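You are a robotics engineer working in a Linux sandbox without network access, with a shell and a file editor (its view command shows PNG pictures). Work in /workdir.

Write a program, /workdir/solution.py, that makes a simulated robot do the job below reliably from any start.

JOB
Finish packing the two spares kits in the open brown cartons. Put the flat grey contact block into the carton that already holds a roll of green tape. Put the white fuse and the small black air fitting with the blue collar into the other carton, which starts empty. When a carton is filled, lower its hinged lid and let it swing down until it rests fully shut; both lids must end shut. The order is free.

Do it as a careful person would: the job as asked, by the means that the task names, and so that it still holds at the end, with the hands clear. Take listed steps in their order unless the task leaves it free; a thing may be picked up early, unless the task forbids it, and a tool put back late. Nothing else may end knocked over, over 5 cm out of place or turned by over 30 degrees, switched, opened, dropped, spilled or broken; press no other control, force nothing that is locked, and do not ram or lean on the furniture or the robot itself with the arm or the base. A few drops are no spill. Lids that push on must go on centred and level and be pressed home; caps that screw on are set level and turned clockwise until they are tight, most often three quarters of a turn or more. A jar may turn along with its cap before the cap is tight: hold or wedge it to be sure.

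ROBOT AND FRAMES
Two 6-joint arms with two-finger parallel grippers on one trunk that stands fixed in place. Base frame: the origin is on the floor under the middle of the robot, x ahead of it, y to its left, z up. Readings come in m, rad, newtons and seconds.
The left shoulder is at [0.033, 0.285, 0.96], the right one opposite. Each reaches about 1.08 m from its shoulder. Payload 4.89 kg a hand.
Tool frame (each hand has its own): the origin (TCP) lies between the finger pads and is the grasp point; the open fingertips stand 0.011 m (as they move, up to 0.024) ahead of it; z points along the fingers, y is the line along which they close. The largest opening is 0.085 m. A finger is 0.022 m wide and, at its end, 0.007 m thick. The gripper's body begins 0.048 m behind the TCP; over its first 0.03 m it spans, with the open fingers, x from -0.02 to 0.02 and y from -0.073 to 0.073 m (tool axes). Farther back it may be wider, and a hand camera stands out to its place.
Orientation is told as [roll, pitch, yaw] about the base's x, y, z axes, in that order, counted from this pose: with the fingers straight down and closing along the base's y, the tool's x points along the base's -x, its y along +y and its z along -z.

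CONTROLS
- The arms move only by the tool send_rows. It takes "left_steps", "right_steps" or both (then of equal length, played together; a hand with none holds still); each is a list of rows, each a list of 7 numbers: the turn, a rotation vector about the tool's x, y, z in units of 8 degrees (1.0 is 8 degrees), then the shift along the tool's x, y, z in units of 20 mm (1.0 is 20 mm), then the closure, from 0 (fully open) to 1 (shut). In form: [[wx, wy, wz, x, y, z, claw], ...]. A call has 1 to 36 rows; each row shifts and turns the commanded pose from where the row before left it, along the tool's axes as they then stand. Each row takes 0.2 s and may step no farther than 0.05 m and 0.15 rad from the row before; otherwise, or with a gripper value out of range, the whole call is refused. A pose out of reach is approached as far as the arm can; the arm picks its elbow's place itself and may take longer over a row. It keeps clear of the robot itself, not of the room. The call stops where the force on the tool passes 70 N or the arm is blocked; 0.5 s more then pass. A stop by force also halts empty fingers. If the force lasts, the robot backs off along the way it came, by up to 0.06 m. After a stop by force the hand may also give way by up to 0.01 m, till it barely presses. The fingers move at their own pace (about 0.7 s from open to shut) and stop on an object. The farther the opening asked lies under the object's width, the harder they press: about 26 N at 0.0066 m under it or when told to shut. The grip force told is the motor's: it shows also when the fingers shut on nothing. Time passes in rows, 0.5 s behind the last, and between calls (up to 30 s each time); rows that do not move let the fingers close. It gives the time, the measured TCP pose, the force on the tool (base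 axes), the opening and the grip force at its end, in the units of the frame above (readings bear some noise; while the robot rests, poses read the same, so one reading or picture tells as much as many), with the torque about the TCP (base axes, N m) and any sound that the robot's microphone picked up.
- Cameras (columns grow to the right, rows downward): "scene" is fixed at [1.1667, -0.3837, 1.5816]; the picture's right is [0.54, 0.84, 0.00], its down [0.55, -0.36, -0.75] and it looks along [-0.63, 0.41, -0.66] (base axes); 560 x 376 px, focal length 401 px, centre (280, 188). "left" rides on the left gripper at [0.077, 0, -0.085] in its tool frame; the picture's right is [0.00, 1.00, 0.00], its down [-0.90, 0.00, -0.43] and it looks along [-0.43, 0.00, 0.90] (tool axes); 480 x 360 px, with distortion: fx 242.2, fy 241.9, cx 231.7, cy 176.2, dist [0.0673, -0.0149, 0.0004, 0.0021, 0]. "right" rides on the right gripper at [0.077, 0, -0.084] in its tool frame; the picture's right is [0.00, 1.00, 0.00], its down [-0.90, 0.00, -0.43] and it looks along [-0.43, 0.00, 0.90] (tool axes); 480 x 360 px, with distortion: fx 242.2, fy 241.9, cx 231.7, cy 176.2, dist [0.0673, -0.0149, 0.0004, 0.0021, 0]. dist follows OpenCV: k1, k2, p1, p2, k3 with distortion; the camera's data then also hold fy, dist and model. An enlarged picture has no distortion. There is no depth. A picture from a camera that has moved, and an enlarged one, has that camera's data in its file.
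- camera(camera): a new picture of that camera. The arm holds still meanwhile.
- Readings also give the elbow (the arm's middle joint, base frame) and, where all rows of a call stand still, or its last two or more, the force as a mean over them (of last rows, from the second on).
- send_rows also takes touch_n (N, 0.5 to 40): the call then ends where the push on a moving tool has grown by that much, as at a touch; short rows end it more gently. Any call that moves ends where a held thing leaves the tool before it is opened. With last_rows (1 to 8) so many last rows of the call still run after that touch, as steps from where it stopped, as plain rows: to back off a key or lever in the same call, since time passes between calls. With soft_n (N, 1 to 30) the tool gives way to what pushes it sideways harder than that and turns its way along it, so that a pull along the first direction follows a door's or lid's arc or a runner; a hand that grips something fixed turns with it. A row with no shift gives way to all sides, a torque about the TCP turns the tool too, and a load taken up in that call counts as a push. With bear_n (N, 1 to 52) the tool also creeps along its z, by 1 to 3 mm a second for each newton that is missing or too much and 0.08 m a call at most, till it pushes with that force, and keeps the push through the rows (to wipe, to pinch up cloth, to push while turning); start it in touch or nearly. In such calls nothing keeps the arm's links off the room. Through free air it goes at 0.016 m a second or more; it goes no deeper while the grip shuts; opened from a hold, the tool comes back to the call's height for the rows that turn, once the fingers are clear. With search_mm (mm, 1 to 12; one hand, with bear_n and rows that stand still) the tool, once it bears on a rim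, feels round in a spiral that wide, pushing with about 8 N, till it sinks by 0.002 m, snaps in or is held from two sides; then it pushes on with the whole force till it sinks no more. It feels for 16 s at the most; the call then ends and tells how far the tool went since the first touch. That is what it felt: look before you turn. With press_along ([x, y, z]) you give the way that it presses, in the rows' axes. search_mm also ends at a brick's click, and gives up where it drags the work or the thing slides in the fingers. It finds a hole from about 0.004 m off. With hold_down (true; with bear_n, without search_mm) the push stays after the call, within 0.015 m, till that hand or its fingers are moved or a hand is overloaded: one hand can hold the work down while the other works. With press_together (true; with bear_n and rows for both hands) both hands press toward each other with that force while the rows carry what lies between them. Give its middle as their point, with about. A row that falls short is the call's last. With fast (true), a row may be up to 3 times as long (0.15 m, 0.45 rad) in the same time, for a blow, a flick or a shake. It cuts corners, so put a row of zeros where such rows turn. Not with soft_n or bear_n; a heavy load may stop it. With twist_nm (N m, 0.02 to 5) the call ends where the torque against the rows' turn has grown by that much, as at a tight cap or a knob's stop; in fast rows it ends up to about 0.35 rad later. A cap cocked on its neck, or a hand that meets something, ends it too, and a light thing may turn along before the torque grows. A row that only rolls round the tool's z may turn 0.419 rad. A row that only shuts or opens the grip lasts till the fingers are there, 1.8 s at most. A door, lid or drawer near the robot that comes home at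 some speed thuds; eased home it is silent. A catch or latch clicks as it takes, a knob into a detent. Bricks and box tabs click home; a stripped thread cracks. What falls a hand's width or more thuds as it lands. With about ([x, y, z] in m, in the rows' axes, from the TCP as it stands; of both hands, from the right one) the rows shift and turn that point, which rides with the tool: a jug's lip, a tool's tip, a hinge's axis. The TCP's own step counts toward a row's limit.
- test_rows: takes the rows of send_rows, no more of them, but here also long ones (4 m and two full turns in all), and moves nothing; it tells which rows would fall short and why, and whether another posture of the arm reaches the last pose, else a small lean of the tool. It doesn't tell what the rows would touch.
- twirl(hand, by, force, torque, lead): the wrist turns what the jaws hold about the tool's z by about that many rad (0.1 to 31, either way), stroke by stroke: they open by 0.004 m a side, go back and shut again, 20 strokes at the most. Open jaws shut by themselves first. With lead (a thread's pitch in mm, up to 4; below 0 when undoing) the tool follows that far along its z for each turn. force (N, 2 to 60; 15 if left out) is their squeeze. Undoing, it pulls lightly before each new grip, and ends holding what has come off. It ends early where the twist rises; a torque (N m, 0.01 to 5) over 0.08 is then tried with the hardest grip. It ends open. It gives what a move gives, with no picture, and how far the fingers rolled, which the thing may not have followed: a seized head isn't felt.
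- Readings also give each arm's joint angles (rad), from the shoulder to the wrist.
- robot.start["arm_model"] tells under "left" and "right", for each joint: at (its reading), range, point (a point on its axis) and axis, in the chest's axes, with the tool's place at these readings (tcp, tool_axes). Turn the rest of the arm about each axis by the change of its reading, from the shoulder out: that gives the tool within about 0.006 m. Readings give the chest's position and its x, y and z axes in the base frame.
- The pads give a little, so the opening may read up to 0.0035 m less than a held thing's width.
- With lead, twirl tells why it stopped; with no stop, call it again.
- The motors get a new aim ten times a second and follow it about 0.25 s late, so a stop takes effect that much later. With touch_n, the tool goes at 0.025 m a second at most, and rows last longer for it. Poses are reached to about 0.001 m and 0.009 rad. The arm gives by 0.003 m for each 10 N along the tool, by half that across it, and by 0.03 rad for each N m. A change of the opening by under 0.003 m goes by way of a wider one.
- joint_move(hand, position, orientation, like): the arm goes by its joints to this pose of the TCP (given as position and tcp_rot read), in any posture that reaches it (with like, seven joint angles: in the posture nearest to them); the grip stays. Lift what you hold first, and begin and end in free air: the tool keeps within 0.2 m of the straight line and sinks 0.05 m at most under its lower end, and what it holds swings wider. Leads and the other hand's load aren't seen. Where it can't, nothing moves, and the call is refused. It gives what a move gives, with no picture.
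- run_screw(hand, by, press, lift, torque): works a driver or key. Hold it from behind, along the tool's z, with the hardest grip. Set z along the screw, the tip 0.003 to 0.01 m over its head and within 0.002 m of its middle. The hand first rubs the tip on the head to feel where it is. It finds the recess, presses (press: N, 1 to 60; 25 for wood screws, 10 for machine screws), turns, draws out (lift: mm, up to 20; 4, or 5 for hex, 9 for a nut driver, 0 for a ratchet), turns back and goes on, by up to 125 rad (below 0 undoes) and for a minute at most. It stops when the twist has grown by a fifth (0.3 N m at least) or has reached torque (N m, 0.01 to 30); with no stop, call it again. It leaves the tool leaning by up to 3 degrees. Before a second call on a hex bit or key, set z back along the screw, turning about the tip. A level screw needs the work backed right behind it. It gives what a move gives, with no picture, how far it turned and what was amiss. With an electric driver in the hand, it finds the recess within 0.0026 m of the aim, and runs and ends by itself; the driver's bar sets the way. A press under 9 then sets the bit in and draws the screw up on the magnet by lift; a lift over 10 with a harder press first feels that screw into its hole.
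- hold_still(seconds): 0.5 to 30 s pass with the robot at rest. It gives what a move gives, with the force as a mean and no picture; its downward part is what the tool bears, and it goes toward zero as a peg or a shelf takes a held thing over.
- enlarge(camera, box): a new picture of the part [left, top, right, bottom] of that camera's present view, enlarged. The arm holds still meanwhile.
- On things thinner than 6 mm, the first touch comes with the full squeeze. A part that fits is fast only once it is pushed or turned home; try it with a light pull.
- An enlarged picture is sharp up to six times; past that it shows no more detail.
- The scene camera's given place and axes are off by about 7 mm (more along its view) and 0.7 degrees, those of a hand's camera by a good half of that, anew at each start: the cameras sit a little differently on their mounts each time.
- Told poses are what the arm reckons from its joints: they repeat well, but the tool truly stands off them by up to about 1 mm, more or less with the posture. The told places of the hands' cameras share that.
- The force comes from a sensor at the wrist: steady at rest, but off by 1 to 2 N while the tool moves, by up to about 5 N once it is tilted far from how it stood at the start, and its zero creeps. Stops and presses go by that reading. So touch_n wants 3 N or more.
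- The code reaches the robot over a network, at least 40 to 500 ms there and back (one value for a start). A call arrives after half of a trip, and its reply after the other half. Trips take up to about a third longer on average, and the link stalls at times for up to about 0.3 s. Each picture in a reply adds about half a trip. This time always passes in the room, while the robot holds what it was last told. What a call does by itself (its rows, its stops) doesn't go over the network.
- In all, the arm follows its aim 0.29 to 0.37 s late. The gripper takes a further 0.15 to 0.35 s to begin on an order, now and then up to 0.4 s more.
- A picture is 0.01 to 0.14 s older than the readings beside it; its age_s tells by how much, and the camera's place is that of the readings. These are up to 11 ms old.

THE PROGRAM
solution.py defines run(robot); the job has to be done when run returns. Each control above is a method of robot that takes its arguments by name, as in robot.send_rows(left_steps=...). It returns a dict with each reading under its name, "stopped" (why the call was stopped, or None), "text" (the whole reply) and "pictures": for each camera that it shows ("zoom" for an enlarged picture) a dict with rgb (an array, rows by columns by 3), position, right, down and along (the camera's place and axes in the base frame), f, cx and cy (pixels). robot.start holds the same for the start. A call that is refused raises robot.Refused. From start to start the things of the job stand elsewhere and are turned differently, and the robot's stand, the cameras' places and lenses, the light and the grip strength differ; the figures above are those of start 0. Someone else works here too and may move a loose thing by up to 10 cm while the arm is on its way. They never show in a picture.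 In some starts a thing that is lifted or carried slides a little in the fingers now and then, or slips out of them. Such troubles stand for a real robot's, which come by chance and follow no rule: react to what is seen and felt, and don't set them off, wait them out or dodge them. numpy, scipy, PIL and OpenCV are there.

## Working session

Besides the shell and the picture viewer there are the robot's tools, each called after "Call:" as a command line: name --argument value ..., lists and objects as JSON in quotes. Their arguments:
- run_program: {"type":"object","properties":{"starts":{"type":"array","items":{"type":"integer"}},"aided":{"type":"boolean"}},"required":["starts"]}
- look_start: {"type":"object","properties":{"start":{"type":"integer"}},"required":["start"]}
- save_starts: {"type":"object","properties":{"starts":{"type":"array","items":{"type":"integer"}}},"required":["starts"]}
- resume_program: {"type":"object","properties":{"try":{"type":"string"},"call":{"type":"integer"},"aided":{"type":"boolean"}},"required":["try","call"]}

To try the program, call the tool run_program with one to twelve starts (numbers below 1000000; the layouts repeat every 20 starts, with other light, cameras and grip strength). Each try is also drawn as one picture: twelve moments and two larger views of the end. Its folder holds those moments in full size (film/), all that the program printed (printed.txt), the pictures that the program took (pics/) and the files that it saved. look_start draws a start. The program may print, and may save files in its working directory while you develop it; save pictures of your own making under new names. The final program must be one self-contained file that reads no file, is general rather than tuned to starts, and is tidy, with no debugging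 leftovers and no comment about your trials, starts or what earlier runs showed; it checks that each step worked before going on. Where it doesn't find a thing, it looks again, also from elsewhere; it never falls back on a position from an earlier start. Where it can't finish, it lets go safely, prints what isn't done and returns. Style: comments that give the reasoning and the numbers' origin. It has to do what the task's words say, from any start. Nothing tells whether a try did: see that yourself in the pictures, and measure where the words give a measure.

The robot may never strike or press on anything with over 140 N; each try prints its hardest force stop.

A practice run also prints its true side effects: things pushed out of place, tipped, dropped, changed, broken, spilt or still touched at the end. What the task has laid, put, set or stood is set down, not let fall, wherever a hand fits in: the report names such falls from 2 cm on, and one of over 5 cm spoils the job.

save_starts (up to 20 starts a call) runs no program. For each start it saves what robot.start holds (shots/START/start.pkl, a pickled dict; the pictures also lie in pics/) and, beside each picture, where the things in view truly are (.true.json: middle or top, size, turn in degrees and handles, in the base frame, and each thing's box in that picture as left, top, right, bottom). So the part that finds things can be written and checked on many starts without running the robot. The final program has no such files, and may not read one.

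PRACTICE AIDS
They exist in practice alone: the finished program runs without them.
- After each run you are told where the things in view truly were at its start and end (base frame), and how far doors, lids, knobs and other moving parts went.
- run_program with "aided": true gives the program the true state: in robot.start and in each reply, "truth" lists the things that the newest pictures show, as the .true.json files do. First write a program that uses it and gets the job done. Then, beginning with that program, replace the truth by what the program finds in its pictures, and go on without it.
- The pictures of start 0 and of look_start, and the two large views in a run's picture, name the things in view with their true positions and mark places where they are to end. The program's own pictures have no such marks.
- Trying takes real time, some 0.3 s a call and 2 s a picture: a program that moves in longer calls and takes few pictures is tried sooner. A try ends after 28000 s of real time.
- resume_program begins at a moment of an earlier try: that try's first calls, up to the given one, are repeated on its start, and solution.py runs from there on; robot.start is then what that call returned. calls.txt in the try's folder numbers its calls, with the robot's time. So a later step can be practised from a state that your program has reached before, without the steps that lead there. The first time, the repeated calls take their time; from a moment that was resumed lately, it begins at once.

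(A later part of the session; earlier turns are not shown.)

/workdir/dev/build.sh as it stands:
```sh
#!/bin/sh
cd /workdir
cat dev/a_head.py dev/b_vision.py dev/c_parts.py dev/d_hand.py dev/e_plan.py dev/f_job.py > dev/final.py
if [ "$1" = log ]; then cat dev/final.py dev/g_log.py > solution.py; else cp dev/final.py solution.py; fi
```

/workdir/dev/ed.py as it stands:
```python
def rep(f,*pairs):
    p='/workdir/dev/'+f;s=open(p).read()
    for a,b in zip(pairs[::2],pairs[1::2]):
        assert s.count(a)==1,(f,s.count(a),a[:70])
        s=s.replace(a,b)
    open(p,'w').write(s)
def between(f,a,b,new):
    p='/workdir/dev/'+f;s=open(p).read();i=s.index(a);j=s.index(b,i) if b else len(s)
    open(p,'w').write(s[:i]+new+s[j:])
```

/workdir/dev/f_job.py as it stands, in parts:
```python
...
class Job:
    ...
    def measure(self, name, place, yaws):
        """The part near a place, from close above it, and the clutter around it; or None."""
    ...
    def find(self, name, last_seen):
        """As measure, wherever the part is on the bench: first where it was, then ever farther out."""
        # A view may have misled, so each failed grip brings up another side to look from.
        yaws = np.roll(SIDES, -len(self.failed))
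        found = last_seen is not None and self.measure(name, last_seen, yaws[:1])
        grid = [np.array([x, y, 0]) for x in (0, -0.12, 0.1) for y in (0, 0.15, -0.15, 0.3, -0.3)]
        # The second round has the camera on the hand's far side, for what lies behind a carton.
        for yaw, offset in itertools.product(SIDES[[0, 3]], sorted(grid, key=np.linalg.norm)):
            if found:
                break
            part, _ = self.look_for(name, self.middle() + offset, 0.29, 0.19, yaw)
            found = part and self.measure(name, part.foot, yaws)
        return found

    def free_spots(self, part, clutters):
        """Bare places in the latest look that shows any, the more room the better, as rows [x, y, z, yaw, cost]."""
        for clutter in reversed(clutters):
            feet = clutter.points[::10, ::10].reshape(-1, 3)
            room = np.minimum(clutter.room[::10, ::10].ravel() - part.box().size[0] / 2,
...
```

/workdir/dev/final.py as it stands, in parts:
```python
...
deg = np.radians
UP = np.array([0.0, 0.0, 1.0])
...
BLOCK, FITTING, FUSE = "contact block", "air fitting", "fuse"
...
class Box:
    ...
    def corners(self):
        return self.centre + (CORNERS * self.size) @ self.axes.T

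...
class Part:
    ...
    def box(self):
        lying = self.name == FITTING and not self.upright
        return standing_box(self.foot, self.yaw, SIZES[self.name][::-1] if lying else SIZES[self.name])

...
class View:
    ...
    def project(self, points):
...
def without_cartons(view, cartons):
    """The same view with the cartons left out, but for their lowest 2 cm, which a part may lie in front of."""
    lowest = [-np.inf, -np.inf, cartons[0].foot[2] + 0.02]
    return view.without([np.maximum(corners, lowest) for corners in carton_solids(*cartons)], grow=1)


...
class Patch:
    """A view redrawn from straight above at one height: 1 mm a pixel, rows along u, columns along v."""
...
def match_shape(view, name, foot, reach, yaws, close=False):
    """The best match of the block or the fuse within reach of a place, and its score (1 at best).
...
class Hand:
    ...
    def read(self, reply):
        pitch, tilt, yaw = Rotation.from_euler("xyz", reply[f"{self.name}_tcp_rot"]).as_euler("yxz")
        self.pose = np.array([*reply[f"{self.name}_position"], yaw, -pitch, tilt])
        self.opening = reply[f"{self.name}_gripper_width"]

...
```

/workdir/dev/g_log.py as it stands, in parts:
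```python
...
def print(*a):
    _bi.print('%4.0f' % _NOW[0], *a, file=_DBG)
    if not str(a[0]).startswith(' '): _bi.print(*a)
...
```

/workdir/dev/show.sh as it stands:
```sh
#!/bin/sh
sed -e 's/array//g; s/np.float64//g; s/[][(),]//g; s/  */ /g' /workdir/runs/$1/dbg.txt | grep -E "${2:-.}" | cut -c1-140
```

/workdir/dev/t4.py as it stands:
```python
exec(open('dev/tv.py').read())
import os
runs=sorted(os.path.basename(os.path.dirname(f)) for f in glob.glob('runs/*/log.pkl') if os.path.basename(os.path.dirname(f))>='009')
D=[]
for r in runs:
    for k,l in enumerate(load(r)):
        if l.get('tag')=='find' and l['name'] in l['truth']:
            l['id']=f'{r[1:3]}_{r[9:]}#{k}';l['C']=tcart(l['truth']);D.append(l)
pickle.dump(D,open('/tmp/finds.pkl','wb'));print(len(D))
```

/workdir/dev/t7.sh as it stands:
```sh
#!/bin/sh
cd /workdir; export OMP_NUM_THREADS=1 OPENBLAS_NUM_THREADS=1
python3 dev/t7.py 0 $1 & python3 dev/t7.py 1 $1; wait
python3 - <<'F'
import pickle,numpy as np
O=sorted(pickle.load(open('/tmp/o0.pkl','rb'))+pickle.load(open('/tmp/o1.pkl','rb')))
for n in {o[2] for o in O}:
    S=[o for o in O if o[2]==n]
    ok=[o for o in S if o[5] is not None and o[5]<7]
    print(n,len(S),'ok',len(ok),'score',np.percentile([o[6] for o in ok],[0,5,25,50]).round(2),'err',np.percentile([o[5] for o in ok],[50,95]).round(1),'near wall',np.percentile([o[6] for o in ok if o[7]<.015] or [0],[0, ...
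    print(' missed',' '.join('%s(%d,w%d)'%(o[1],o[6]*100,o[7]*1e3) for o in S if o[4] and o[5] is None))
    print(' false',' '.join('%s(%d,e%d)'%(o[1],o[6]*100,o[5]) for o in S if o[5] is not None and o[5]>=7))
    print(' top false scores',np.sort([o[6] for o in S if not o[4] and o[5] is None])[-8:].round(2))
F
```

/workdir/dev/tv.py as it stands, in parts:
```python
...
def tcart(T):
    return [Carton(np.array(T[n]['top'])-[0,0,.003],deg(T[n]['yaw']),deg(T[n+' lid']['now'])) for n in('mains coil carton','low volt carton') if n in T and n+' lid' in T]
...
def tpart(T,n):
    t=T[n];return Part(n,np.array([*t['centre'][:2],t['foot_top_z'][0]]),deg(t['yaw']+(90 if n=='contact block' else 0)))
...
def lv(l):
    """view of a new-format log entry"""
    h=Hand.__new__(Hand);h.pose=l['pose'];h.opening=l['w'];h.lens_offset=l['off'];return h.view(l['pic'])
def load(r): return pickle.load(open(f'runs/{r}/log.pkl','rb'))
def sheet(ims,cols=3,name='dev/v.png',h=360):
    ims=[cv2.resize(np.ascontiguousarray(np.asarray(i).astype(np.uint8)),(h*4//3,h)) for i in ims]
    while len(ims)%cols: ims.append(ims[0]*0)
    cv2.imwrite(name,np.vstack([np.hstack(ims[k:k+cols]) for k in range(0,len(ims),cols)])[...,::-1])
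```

Call:
run_program --starts '[145,153,161,166]' --aided true

```text
start 145: the program ran to its end; ended at 332 s after 171 calls; force stops 0; side effects: none; picture: runs/020_start145/film.png
truly, at the start (base frame, m): contact block middle [0.59, 0.13, 0.808], turned -90.0 degrees; mains coil carton top [0.62, 0.3, 0.803], turned 0.0 degrees; mains coil carton lid middle [0.62, 0.408, 0.955], turned to 110.1 degrees (shut 0.0, open 150.0); fuse middle [0.61, 0.03, 0.807], turned -90.0 degrees; low volt carton top [0.6, -0.15, 0.803], turned 180.0 degrees; air fitting middle [0.69, 0.08, 0.811], turned -90.0 degrees; low volt carton lid middle [0.6, -0.259, 0.955], turned to 110.1 degrees (shut 0.0, open 150.0); carton middle [0.62, 0.3, 0.838], turned 0.0 degrees; insulating tape middle [0.62, 0.3, 0.812], turned -90.0 degrees; carton middle [0.6, -0.15, 0.838], turned 180.0 degrees
truly, at the end (base frame, m): mains coil carton lid middle [0.62, 0.297, 0.878], turned to -0.0 degrees (shut 0.0, open 150.0); fuse middle [0.589, -0.151, 0.81], turned 180.0 degrees; low volt carton top [0.6, -0.15, 0.803], turned 180.0 degrees; air fitting middle [0.631, -0.144, 0.811], turned 99.0 degrees; low volt carton lid middle [0.6, -0.147, 0.878], turned to -0.0 degrees (shut 0.0, open 150.0); worn jaw pad middle [0.57, 0.54, 0.802], turned -90.0 degrees
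truly, parts that move: mains coil carton lid turns from 0 (shut) to 150 (open) degrees: 110.1 at the start, -0 to 110.1 on the way, -0 at the end; low volt carton lid turns from 0 (shut) to 150 (open) degrees: 110.1 at the start, -0 to 110.1 on the way, -0 at the end; stop button slides from 0 (shut) to 4 (open) mm: -0 at the start, -0 to -0 on the way, -0 at the end; pick button slides from 0 (shut) to 4 (open) mm: -0 at the start, -0 to -0 on the way, -0 at the end; run button slides from 0 (shut) to 4 (open) mm: -0 at the start, -0 to -0 on the way, -0 at the end; lower button slides from 0 (shut) to 4 (open) mm: -0 at the start, -0 to -0 on the way, -0 at the end; test button slides from 0 (shut) to 4 (open) mm: -0 at the start, -0 to -0 on the way, -0 at the end; belt speed dial turns from -60 (shut) to 60 (open) degrees: 0 at the start, 0 to 0 on the way, 0 at the end
The contact block: test drop.
The air fitting: test drop.
The fuse: test drop.
Both kits are packed and shut.
time 331.9

start 153: the program ran to its end; ended at 852 s after 353 calls; force stops 0; side effects: none; picture: runs/020_start153/film.png
truly, at the start (base frame, m): contact block middle [0.69, 0.08, 0.808], turned -90.0 degrees; mains coil carton top [0.72, 0.25, 0.803], turned 0.0 degrees; mains coil carton lid middle [0.72, 0.359, 0.955], turned to 110.1 degrees (shut 0.0, open 150.0); fuse middle [0.71, -0.02, 0.807], turned -90.0 degrees; low volt carton top [0.7, -0.2, 0.803], turned -180.0 degrees; air fitting middle [0.79, 0.03, 0.811], turned -90.0 degrees; low volt carton lid middle [0.7, -0.309, 0.955], turned to 110.1 degrees (shut 0.0, open 150.0)
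truly, at the end (base frame, m): mains coil carton lid middle [0.72, 0.247, 0.878], turned to -0.0 degrees (shut 0.0, open 150.0); fuse middle [0.798, -0.151, 0.807], turned -1.0 degrees; low volt carton top [0.7, -0.2, 0.803], turned 180.0 degrees; air fitting middle [0.697, -0.201, 0.811], turned 71.0 degrees; low volt carton lid middle [0.7, -0.309, 0.955], turned to 110.1 degrees (shut 0.0, open 150.0)
truly, parts that move: mains coil carton lid turns from 0 (shut) to 150 (open) degrees: 110.1 at the start, -0 to 110.1 on the way, -0 at the end; low volt carton lid turns from 0 (shut) to 150 (open) degrees: 110.1 at the start, 110.1 to 110.1 on the way, 110.1 at the end; stop button slides from 0 (shut) to 4 (open) mm: -0 at the start, -0 to -0 on the way, -0 at the end; pick button slides from 0 (shut) to 4 (open) mm: -0 at the start, -0 to -0 on the way, -0 at the end; run button slides from 0 (shut) to 4 (open) mm: -0 at the start, -0 to -0 on the way, -0 at the end; lower button slides from 0 (shut) to 4 (open) mm: -0 at the start, -0 to -0 on the way, -0 at the end; test button slides from 0 (shut) to 4 (open) mm: -0 at the start, -0 to -0 on the way, -0 at the end; belt speed dial turns from -60 (shut) to 60 (open) degrees: 0 at the start, 0 to 0 on the way, 0 at the end
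The contact block: it no longer lies where it did.
The contact block: it slipped out of the fingers.
The contact block: it slipped out of the fingers.
The air fitting: test drop.
The air fitting: it no longer lies where it did.
The fuse: test drop.
The fuse: the hand met something above it.
The fuse is nowhere to be seen on the bench.
Not done: the fuse is not in the carton without tape; the lid of the carton without tape is not shut.
time 852.4

start 161: the program ran to its end; ended at 364 s after 187 calls; force stops 0; side effects: none; picture: runs/020_start161/film.png
truly, at the start (base frame, m): contact block middle [0.64, 0.08, 0.808], turned -90.0 degrees; mains coil carton top [0.67, 0.25, 0.803], turned 0.0 degrees; mains coil carton lid middle [0.67, 0.358, 0.955], turned to 110.1 degrees (shut 0.0, open 150.0); fuse middle [0.66, -0.02, 0.807], turned -90.0 degrees; low volt carton top [0.65, -0.2, 0.803], turned 180.0 degrees; air fitting middle [0.74, 0.03, 0.811], turned -90.0 degrees; low volt carton lid middle [0.65, -0.309, 0.955], turned to 110.1 degrees (shut 0.0, open 150.0); carton middle [0.67, 0.25, 0.838], turned 0.0 degrees; carton middle [0.65, -0.2, 0.838], turned 180.0 degrees; insulating tape middle [0.67, 0.25, 0.812], turned -90.0 degrees; stop button middle [0.82, -0.192, 0.858], slid to -0.0 (shut 0.0, open 0.004); pick button middle [0.82, -0.239, 0.858], slid to -0.0 (shut 0.0, open 0.004); run button middle [0.82, -0.145, 0.858], slid to -0.0 (shut 0.0, open 0.004); lower button middle [0.82, -0.286, 0.858], slid to -0.0 (shut 0.0, open 0.004); worn jaw pad middle [0.62, 0.49, 0.802], turned -90.0 degrees; test button middle [0.82, -0.333, 0.858], slid to -0.0 (shut 0.0, open 0.004)
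truly, at the end (base frame, m): mains coil carton lid middle [0.67, 0.247, 0.878], turned to -0.0 degrees (shut 0.0, open 150.0); fuse middle [0.63, -0.202, 0.81], turned 180.0 degrees; low volt carton top [0.65, -0.203, 0.803], turned -180.0 degrees; air fitting middle [0.676, -0.202, 0.814], turned 13.0 degrees; low volt carton lid middle [0.65, -0.2, 0.878], turned to -0.0 degrees (shut 0.0, open 150.0)
truly, parts that move: mains coil carton lid turns from 0 (shut) to 150 (open) degrees: 110.1 at the start, -0 to 110.1 on the way, -0 at the end; low volt carton lid turns from 0 (shut) to 150 (open) degrees: 110.1 at the start, -0 to 110.1 on the way, -0 at the end; stop button slides from 0 (shut) to 4 (open) mm: -0 at the start, -0 to -0 on the way, -0 at the end; pick button slides from 0 (shut) to 4 (open) mm: -0 at the start, -0 to -0 on the way, -0 at the end; run button slides from 0 (shut) to 4 (open) mm: -0 at the start, -0 to -0 on the way, -0 at the end; lower button slides from 0 (shut) to 4 (open) mm: -0 at the start, -0 to -0 on the way, -0 at the end; test button slides from 0 (shut) to 4 (open) mm: -0 at the start, -0 to -0 on the way, -0 at the end; belt speed dial turns from -60 (shut) to 60 (open) degrees: 0 at the start, 0 to 0 on the way, 0 at the end
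The contact block: test drop.
The air fitting: test drop.
The fuse: test drop.
Both kits are packed and shut.
time 364.1

start 166: the program ran to its end; ended at 397 s after 190 calls; force stops 0; side effects: none; picture: runs/020_start166/film.png
truly, at the start (base frame, m): contact block middle [0.54, -0.02, 0.808], turned -90.0 degrees; mains coil carton top [0.57, 0.15, 0.803], turned 0.0 degrees; mains coil carton lid middle [0.57, 0.258, 0.955], turned to 110.1 degrees (shut 0.0, open 150.0); fuse middle [0.56, -0.12, 0.807], turned -90.0 degrees; low volt carton top [0.55, -0.3, 0.803], turned 180.0 degrees; air fitting middle [0.64, -0.07, 0.811], turned -90.0 degrees; low volt carton lid middle [0.55, -0.409, 0.955], turned to 110.1 degrees (shut 0.0, open 150.0); carton middle [0.55, -0.3, 0.838], turned 180.0 degrees; pick button middle [0.72, -0.339, 0.858], slid to -0.0 (shut 0.0, open 0.004); stop button middle [0.72, -0.292, 0.858], slid to -0.0 (shut 0.0, open 0.004); lower button middle [0.72, -0.386, 0.858], slid to -0.0 (shut 0.0, open 0.004); run button middle [0.72, -0.245, 0.858], slid to -0.0 (shut 0.0, open 0.004); test button middle [0.72, -0.433, 0.858], slid to -0.0 (shut 0.0, open 0.004); mark button middle [0.72, -0.48, 0.858], slid to -0.0 (shut 0.0, open 0.004); belt speed dial middle [0.77, -0.313, 0.861], turned to 0.0 degrees (shut -60.0, open 60.0); jaw switch middle [0.77, -0.374, 0.861], turned to -45.0 degrees (shut -45.0, open 45.0)
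truly, at the end (base frame, m): mains coil carton lid middle [0.57, 0.147, 0.878], turned to -0.0 degrees (shut 0.0, open 150.0); fuse middle [0.563, -0.26, 0.81], turned -171.0 degrees; low volt carton top [0.55, -0.3, 0.803], turned 180.0 degrees; air fitting middle [0.551, -0.299, 0.811], turned 71.0 degrees; low volt carton lid middle [0.55, -0.297, 0.878], turned to -0.0 degrees (shut 0.0, open 150.0); worn jaw pad middle [0.52, 0.39, 0.802], turned -90.0 degrees; carton middle [0.55, -0.3, 0.838], turned 180.0 degrees; ink pad middle [0.497, 0.618, 0.808], turned -90.0 degrees
truly, parts that move: mains coil carton lid turns from 0 (shut) to 150 (open) degrees: 110.1 at the start, -0 to 110.1 on the way, -0 at the end; low volt carton lid turns from 0 (shut) to 150 (open) degrees: 110.1 at the start, -0 to 110.1 on the way, -0 at the end; pick button slides from 0 (shut) to 4 (open) mm: -0 at the start, -0 to -0 on the way, -0 at the end; stop button slides from 0 (shut) to 4 (open) mm: -0 at the start, -0 to -0 on the way, -0 at the end; lower button slides from 0 (shut) to 4 (open) mm: -0 at the start, -0 to -0 on the way, -0 at the end; run button slides from 0 (shut) to 4 (open) mm: -0 at the start, -0 to -0 on the way, -0 at the end; test button slides from 0 (shut) to 4 (open) mm: -0 at the start, -0 to -0 on the way, -0 at the end; mark button slides from 0 (shut) to 4 (open) mm: -0 at the start, -0 to -0 on the way, -0 at the end
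The contact block: test drop.
The air fitting: test drop.
The fuse: test drop.
Both kits are packed and shut.
time 397.0
```

```bash
cd /workdir; dev/show.sh 020_start153 | awk '/DROP fuse/{f=1} f' | head -70
```

```text
 388 DROP fuse 10
 388 The fuse: test drop.
 391 TRUE fuse 0.798 -0.151 0.807 -1.0 174
 391 #50 carton 701.4 -199.4 799.5 180. 110. 1.0
 395 #52 find fuse 0.11 None err None sc 2.0
 400 #53 find fuse 0.19 None err None sc 7.0
 404 #54 find fuse 0.19 None err None sc 8.0
 408 #55 find fuse 0.19 None err None sc 38.0
 412 #56 find fuse 0.19 None err None sc 8.0
 416 #57 find fuse 0.19 None err None sc 2.0
 422 #58 find fuse 0.19 None err None sc 8.0
 427 #59 find fuse 0.19 None err None sc 2.0
 432 #60 find fuse 0.19 None err None sc 23.0
 437 #61 find fuse 0.19 None err None sc 15.0
 443 #62 find fuse 0.19 None err None sc 11.0
 449 #63 find fuse 0.19 None err None sc 8.0
 456 #64 find fuse 0.19 None err None sc 9.0
 463 #65 find fuse 0.19 None err None sc 19.0
 470 #66 find fuse 0.19 575.2 519.1 800.1 61 False err -222.8 670.1 0.1 62 174 sc 44.0
 475 #67 find fuse 0.11 None err None sc 8.0
 479 #68 find fuse 0.11 None err None sc 4.0
 485 #69 find fuse 0.11 None err None sc 9.0
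 490 #70 find fuse 0.11 None err None sc 5.0
 496 #71 find fuse 0.11 None err None sc 6.0
 503 #72 find fuse 0.19 None err None sc 21.0
 511 #73 find fuse 0.19 None err None sc 23.0
 515 #74 find fuse 0.19 None err None sc 13.0
 520 #75 find fuse 0.19 None err None sc 12.0
 524 #76 find fuse 0.19 None err None sc 25.0
 530 #77 find fuse 0.19 None err None sc 17.0
 534 #78 find fuse 0.19 None err None sc 5.0
 540 #79 find fuse 0.19 None err None sc 10.0
 545 #80 find fuse 0.19 None err None sc 13.0
 551 #81 find fuse 0.19 None err None sc 23.0
 557 #82 find fuse 0.19 None err None sc 2.0
 564 #83 find fuse 0.19 None err None sc 10.0
 571 #84 find fuse 0.19 None err None sc 10.0
 577 #85 find fuse 0.19 927.9 -315.5 800.1 -13 False err 129.9 -164.5 0.1 -12 174 sc 46.0
 584 #86 find fuse 0.11 None err None sc 23.0
 588 #87 find fuse 0.11 None err None sc 38.0
 594 #88 find fuse 0.11 None err None sc 34.0
 601 #89 find fuse 0.11 948.2 -327.7 800.1 -85 False err 150.2 -176.7 0.1 -84 174 sc 41.0
 601 plan right None 3.1s
 601 plan left None 3.0s
 601 plan right 51 75 -9.7 0. -90. 0. 754.3 30.5 822.1 1.2s
 618 The fuse: the hand met something above it.
 623 #90 find fuse 0.11 None err None sc 38.0
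 627 #91 find fuse 0.19 None err None sc 7.0
 631 #92 find fuse 0.19 None err None sc 8.0
 635 #93 find fuse 0.19 None err None sc 32.0
 640 #94 find fuse 0.19 None err None sc 8.0
 644 #95 find fuse 0.19 None err None sc 1.0
 650 #96 find fuse 0.19 None err None sc 7.0
 655 #97 find fuse 0.19 None err None sc 5.0
 660 #98 find fuse 0.19 None err None sc 26.0
 666 #99 find fuse 0.19 None err None sc 16.0
 671 #100 find fuse 0.19 None err None sc 18.0
 678 #101 find fuse 0.19 None err None sc 7.0
 684 #102 find fuse 0.19 None err None sc 11.0
 690 #103 find fuse 0.19 None err None sc 27.0
 698 #104 find fuse 0.19 575.2 518.3 800.1 60 False err -222.8 669.3 0.1 61 174 sc 47.0
 703 #105 find fuse 0.11 None err None sc 4.0
 708 #106 find fuse 0.11 None err None sc 6.0
 713 #107 find fuse 0.11 None err None sc 4.0
 718 #108 find fuse 0.11 None err None sc 5.0
 724 #109 find fuse 0.11 None err None sc 14.0
 730 #110 find fuse 0.19 None err None sc 22.0
 737 #111 find fuse 0.19 None err None sc 23.0
 741 #112 find fuse 0.19 None err None sc 11.0
 744 #113 find fuse 0.19 None err None sc 14.0
```

```bash
cd /workdir; cat > /tmp/v2.py <<'EOF'
exec(open('dev/tv.py').read())
B=load('020_start153');ims=[]
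for k in (55,58,60,66,85,89):
    l=B[k];v=lv(l);im=np.array(l['pic']['rgb']).copy()
    b=v.bare;im[b]=im[b]*[.8,1,.8]
    _,r=match_shape(without_cartons(v,tcart(l['truth'])),FUSE,l['foot'],l['reach'],deg(np.arange(0,180,7.5)))
    cv2.polylines(im,[cv2.convexHull(v.project(r.box().corners()).astype(np.int32))],True,(255,0,0),1)
    ims.append(im)
sheet(ims,h=400)
EOF
python /tmp/v2.py
```

```text
(no output)
```

View /workdir/dev/v.png

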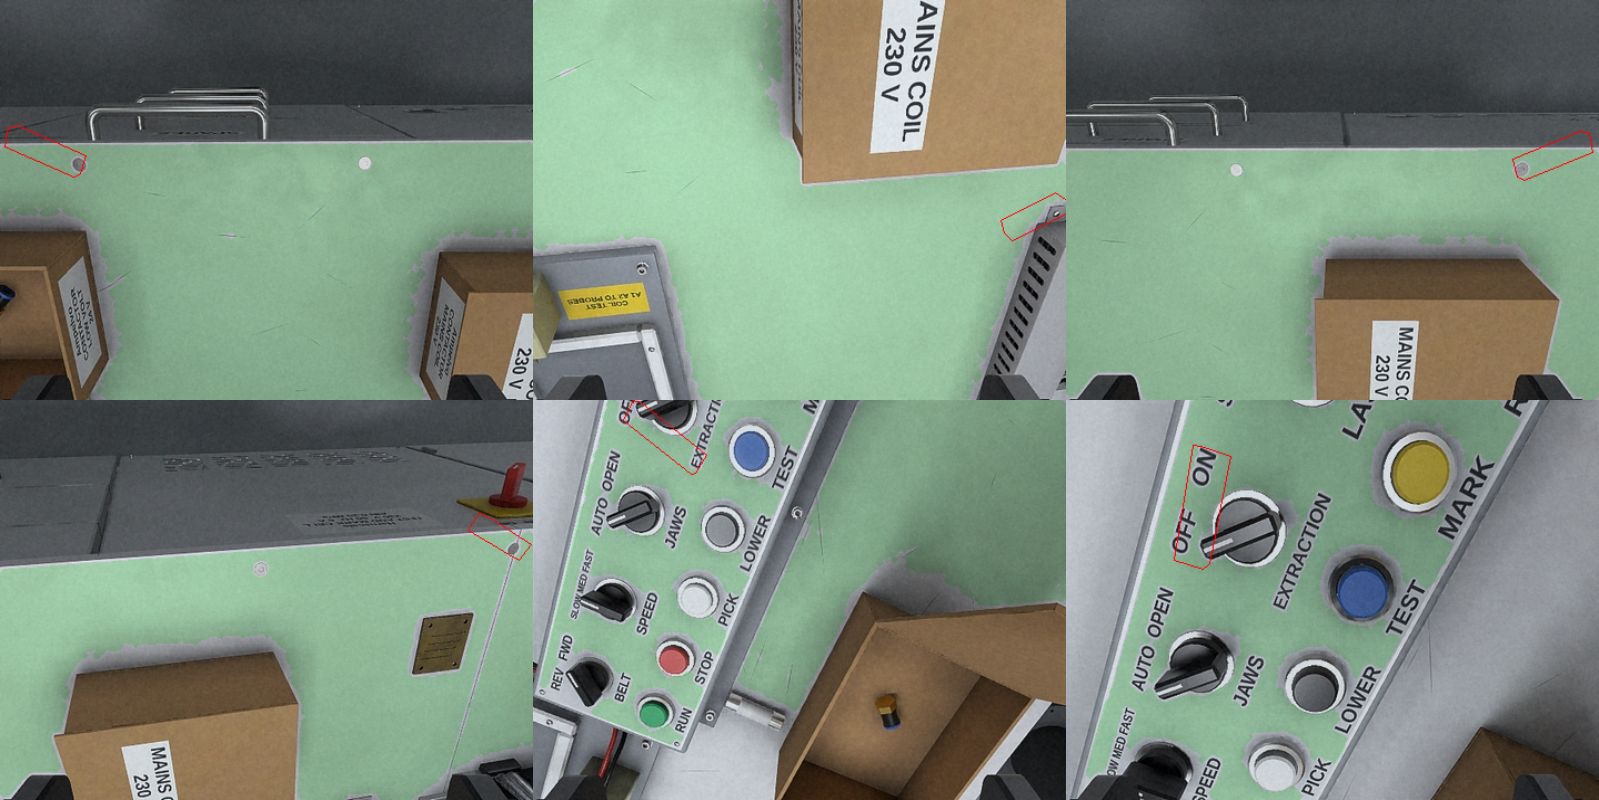

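```bash
cd /workdir; python dev/t4.py; timeout 560 dev/t7.sh fuse; python - <<'EOF'
import pickle
O=sorted(pickle.load(open('/tmp/o0.pkl','rb'))+pickle.load(open('/tmp/o1.pkl','rb')))
print('weak true',[(o[1],o[3],round(o[6],2),round(o[7]*1e3)) for o in O if o[5] is not None and o[5]<7 and o[6]<.56])
EOF
```

```text
1068
fuse 494 ok 216 score [0.41 0.47 0.56 0.62] err [2.5 4.6] near wall [0.45 0.53 0.58 0.67]
 missed 17_120#60(33,w4) 17_120#71(27,w4) 17_120#73(39,w4) 17_125#123(23,w7) 17_125#129(31,w7) 17_128#79(34,w42) 17_128#85(34,w42) 17_128#97(34,w42) 17_128#135(32,w42) 17_128#145(20,w42) 17_128#151(10,w42) 17_128#160(22,w42) 18_148#71(36,w8) 18_148#76(9,w8) 18_148#82(20,w8) 18_148#89(19,w8) 18_153#131(30,w6) 18_153#137(36,w6) 18_153#144(16,w6) 20_153#59(2,w13) 20_153#65(18,w13) 20_153#77(15,w13) 20_153#79(9,w13) 20_153#83(10,w13) 20_153#97(4,w13) 20_153#103(26,w13) 20_153#115(14,w13) 20_153#117(9,w13) 20_153#121(8,w13)
 false 17_128#158(40,e402) 20_153#66(43,e706) 20_153#85(46,e209) 20_153#89(40,e231) 20_153#104(46,e705) 20_153#123(47,e208) 20_153#126(43,e178)
 top false scores [0.38 0.38 0.38 0.38 0.38 0.38 0.39 0.39]
weak true [('12_62#60', 0.11, np.float64(0.54), 19), ('12_62#61', 0.11, np.float64(0.5), 19), ('12_62#89', 0.11, np.float64(0.54), 36), ('17_120#57', 0.19, np.float64(0.54), 4), ('17_120#58', 0.19, np.float64(0.49), 4), ('17_120#65', 0.19, np.float64(0.53), 4), ('17_120#66', 0.19, np.float64(0.56), 4), ('17_120#67', 0.19, np.float64(0.46), 4), ('17_120#69', 0.19, np.float64(0.45), 4), ('17_120#81', 0.19, np.float64(0.53), 4), ('17_122#40', 0.19, np.float64(0.47), 18), ('17_122#41', 0.11, np.float64(0.55), 18), ('17_125#125', 0.19, np.float64(0.45), 7), ('17_125#131', 0.19, np.float64(0.53), 7), ('17_128#50', 0.19, np.float64(0.49), 43), ('17_128#56',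 0.19, np.float64(0.52), 43), ('17_128#59', 0.11, np.float64(0.48), 43), ('17_128#60', 0.11, np.float64(0.47), 43), ('17_128#63', 0.11, np.float64(0.5), 43), ('17_128#66', 0.11, np.float64(0.5), 43), ('17_128#69', 0.19, np.float64(0.43), 43), ('17_128#75', 0.19, np.float64(0.49), 43), ('17_128#78', 0.11, np.float64(0.49), 43), ('17_128#80', 0.11, np.float64(0.41), 43), ('17_128#81', 0.11, np.float64(0.49), 43), ('17_128#82', 0.11, np.float64(0.49), 43), ('17_128#88', 0.19, np.float64(0.49), 43), ('17_128#94', 0.19, np.float64(0.53), 43), ('17_128#98', 0.11, np.float64(0.41), 43), ('17_128#99', 0.11, np.float64(0.48), 43), ('17_128#100', 0.11, np.float64(0.49), 43), ('17_128#103', 0.11, np.float64(0.42), 43), ('17_128#106', 0.19, np.float64(0.5), 43), ('17_128#112', 0.19, np.float64(0.51), 43), ('17_128#115', 0.11, np.float64(0.43), 43), ('17_128#116', 0.11, np.float64(0.5), 43), ('17_128#117', 0.11, np.float64(0.48), 43), ('17_128#120', 0.11, np.float64(0.48), 43), ('17_128#123', 0.19, np.float64(0.42), 43), ('17_128#129', 0.19, np.float64(0.53), 43), ('17_128#132', 0.11, np.float64(0.49), 43), ('17_128#133', 0.11, np.float64(0.48), 43), ('17_128#134', 0.11, np.float64(0.52), 43), ('17_128#136', 0.11, np.float64(0.42), 43), ('17_128#140', 0.19, np.float64(0.52), 43), ('17_128#149', 0.19, np.float64(0.42), 43), ('17_131#46', 0.11, np.float64(0.52), 9), ('18_140#45', 0.11, np.float64(0.55), 34), ('18_148#91', 0.19, np.float64(0.51), 8), ('18_148#95', 0.11, np.float64(0.55), 8), ('18_153#146', 0.19, np.float64(0.47), 7), ('18_153#150', 0.11, np.float64(0.5), 7), ('20_161#46', 0.19, np.float64(0.53), 15)]
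```

```bash
cd /workdir; cat > dev/t20.py <<'EOF'
exec(open('dev/tv.py').read())
D=pickle.load(open('/tmp/finds.pkl','rb'))
O=sorted(pickle.load(open('/tmp/o0.pkl','rb'))+pickle.load(open('/tmp/o1.pkl','rb')))
def feats(v,p):
    q=Patch(v,p.foot+UP*.007,p.yaw,.03);g=q.rgb[30-24:30+25,30-5:30+6,1]
    return np.percentile(g,[3,10]),[(g<t).mean() for t in(.25,.3,.35,.4)]
T=[]
for o in O:
    l=D[o[0]]
    if o[5] is not None and o[5]<7:
        t=tpart(l['truth'],FUSE);t.foot[2]=.8;a,b=feats(lv(l),t);T.append([*a,*b,o[6]])
T=np.array(T);print(np.percentile(T,[0,1,5,50,95,99,100],axis=0))
for o in O:
    l=D[o[0]]
    if (o[5] is not None and o[5]>=7) or (o[5] is None and o[6]>.375):
        v=without_cartons(lv(l),l['C']);_,r=match_shape(v,FUSE,l['foot'],l['reach'],deg(np.arange(0,180,7.5)))
        print(o[1],round(o[6],2),r.foot,*[np.array(x) for x in feats(v,r)])
EOF
python dev/t20.py
```

```text
[[0.24 0.34 0.   0.   0.   0.   0.41]
 [0.26 0.35 0.   0.   0.   0.   0.42]
 [0.36 0.45 0.   0.   0.   0.   0.47]
 [0.51 0.6  0.   0.   0.   0.   0.62]
 [0.62 0.69 0.   0.01 0.02 0.06 0.68]
 [0.65 0.73 0.02 0.05 0.1  0.18 0.7 ]
 [0.68 0.73 0.04 0.07 0.12 0.2  0.71]]
17_120#73 0.4 [ 0.71 -0.14  0.8 ] [0.52 0.69] [0. 0. 0. 0.]
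17_122#39 0.39 [ 0.47 -0.22  0.8 ] [0.29 0.37] [0.02 0.04 0.08 0.12]
17_125#109 0.38 [0.69 0.19 0.8 ] [0.47 0.52] [0.   0.   0.   0.01]
17_125#117 0.39 [0.47 0.57 0.8 ] [0.47 0.53] [0. 0. 0. 0.]
17_128#158 0.4 [ 0.86 -0.3   0.8 ] [0.56 0.83] [0. 0. 0. 0.]
20_153#55 0.38 [ 0.58 -0.13  0.8 ] [0.38 0.43] [0.   0.   0.02 0.06]
20_153#66 0.44 [0.58 0.52 0.8 ] [0.47 0.5 ] [0. 0. 0. 0.]
20_153#85 0.46 [ 0.93 -0.32  0.8 ] [0.27 0.51] [0.02 0.05 0.06 0.06]
20_153#87 0.38 [ 0.94 -0.31  0.8 ] [0.17 0.41] [0.06 0.06 0.08 0.1 ]
20_153#89 0.41 [ 0.95 -0.33  0.8 ] [0.22 0.4 ] [0.05 0.07 0.09 0.1 ]
20_153#90 0.38 [ 0.9  -0.32  0.8 ] [0.26 0.42] [0.03 0.06 0.08 0.1 ]
20_153#104 0.47 [0.58 0.52 0.8 ] [0.47 0.49] [0. 0. 0. 0.]
20_153#123 0.47 [ 0.93 -0.32  0.8 ] [0.22 0.39] [0.04 0.07 0.09 0.11]
20_153#124 0.38 [ 0.94 -0.31  0.8 ] [0.17 0.42] [0.04 0.06 0.08 0.09]
20_153#126 0.43 [ 0.95 -0.25  0.8 ] [0.22 0.48] [0.05 0.06 0.08 0.09]
20_153#127 0.38 [ 0.95 -0.27  0.8 ] [0.22 0.52] [0.04 0.06 0.07 0.07]
```

```bash
cd /workdir; cat > /tmp/e5.py <<'EOF'
exec(open('dev/ed.py').read())
rep('f_job.py',
'''        grid = [np.array([x, y, 0]) for x in (0, -0.12, 0.1)''',
'''        if found:
            return found
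        grid = [np.array([x, y, 0]) for x in (0, -0.12, 0.1)''',
'''            if found:
                break
            part, _ =''','''            part, _ =''',
'''            found = part and self.measure(name, part.foot, yaws)
        return found
''','''            found = part and self.measure(name, part.foot, yaws)
            # Lettering on a machine can pass for a part, but only what lies on the bench keeps its
            # place from one view to the next; each view is good to 7 mm.
            if found and np.linalg.norm(found[0].foot - part.foot) < 0.014:
                return found
        return None
''')
EOF
python /tmp/e5.py; dev/build.sh; awk 'length>120{print FILENAME": "FNR": "length}' solution.py; python -m pyflakes solution.py 2>&1 | head; grep -n -i -E "trial|truth|debug|start [0-9]|earlier run|TODO" solution.py; wc -l solution.py; sed -n '/def find(self/,/def free_spots/p' solution.py
```

```text
python3.13: No module named pyflakes
1280 solution.py
    def find(self, name, last_seen):
        """As measure, wherever the part is on the bench: first where it was, then ever farther out."""
        # A view may have misled, so each failed grip brings up another side to look from.
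        yaws = np.roll(SIDES, -len(self.failed))
        found = last_seen is not None and self.measure(name, last_seen, yaws[:1])
        if found:
            return found
        grid = [np.array([x, y, 0]) for x in (0, -0.12, 0.1) for y in (0, 0.15, -0.15, 0.3, -0.3)]
        # The second round has the camera on the hand's far side, for what lies behind a carton.
        for yaw, offset in itertools.product(SIDES[[0, 3]], sorted(grid, key=np.linalg.norm)):
            part, _ = self.look_for(name, self.middle() + offset, 0.29, 0.19, yaw)
            found = part and self.measure(name, part.foot, yaws)
            # Lettering on a machine can pass for a part, but only what lies on the bench keeps its
            # place from one view to the next; each view is good to 7 mm.
            if found and np.linalg.norm(found[0].foot - part.foot) < 0.014:
                return found
        return None

    def free_spots(self, part, clutters):
```

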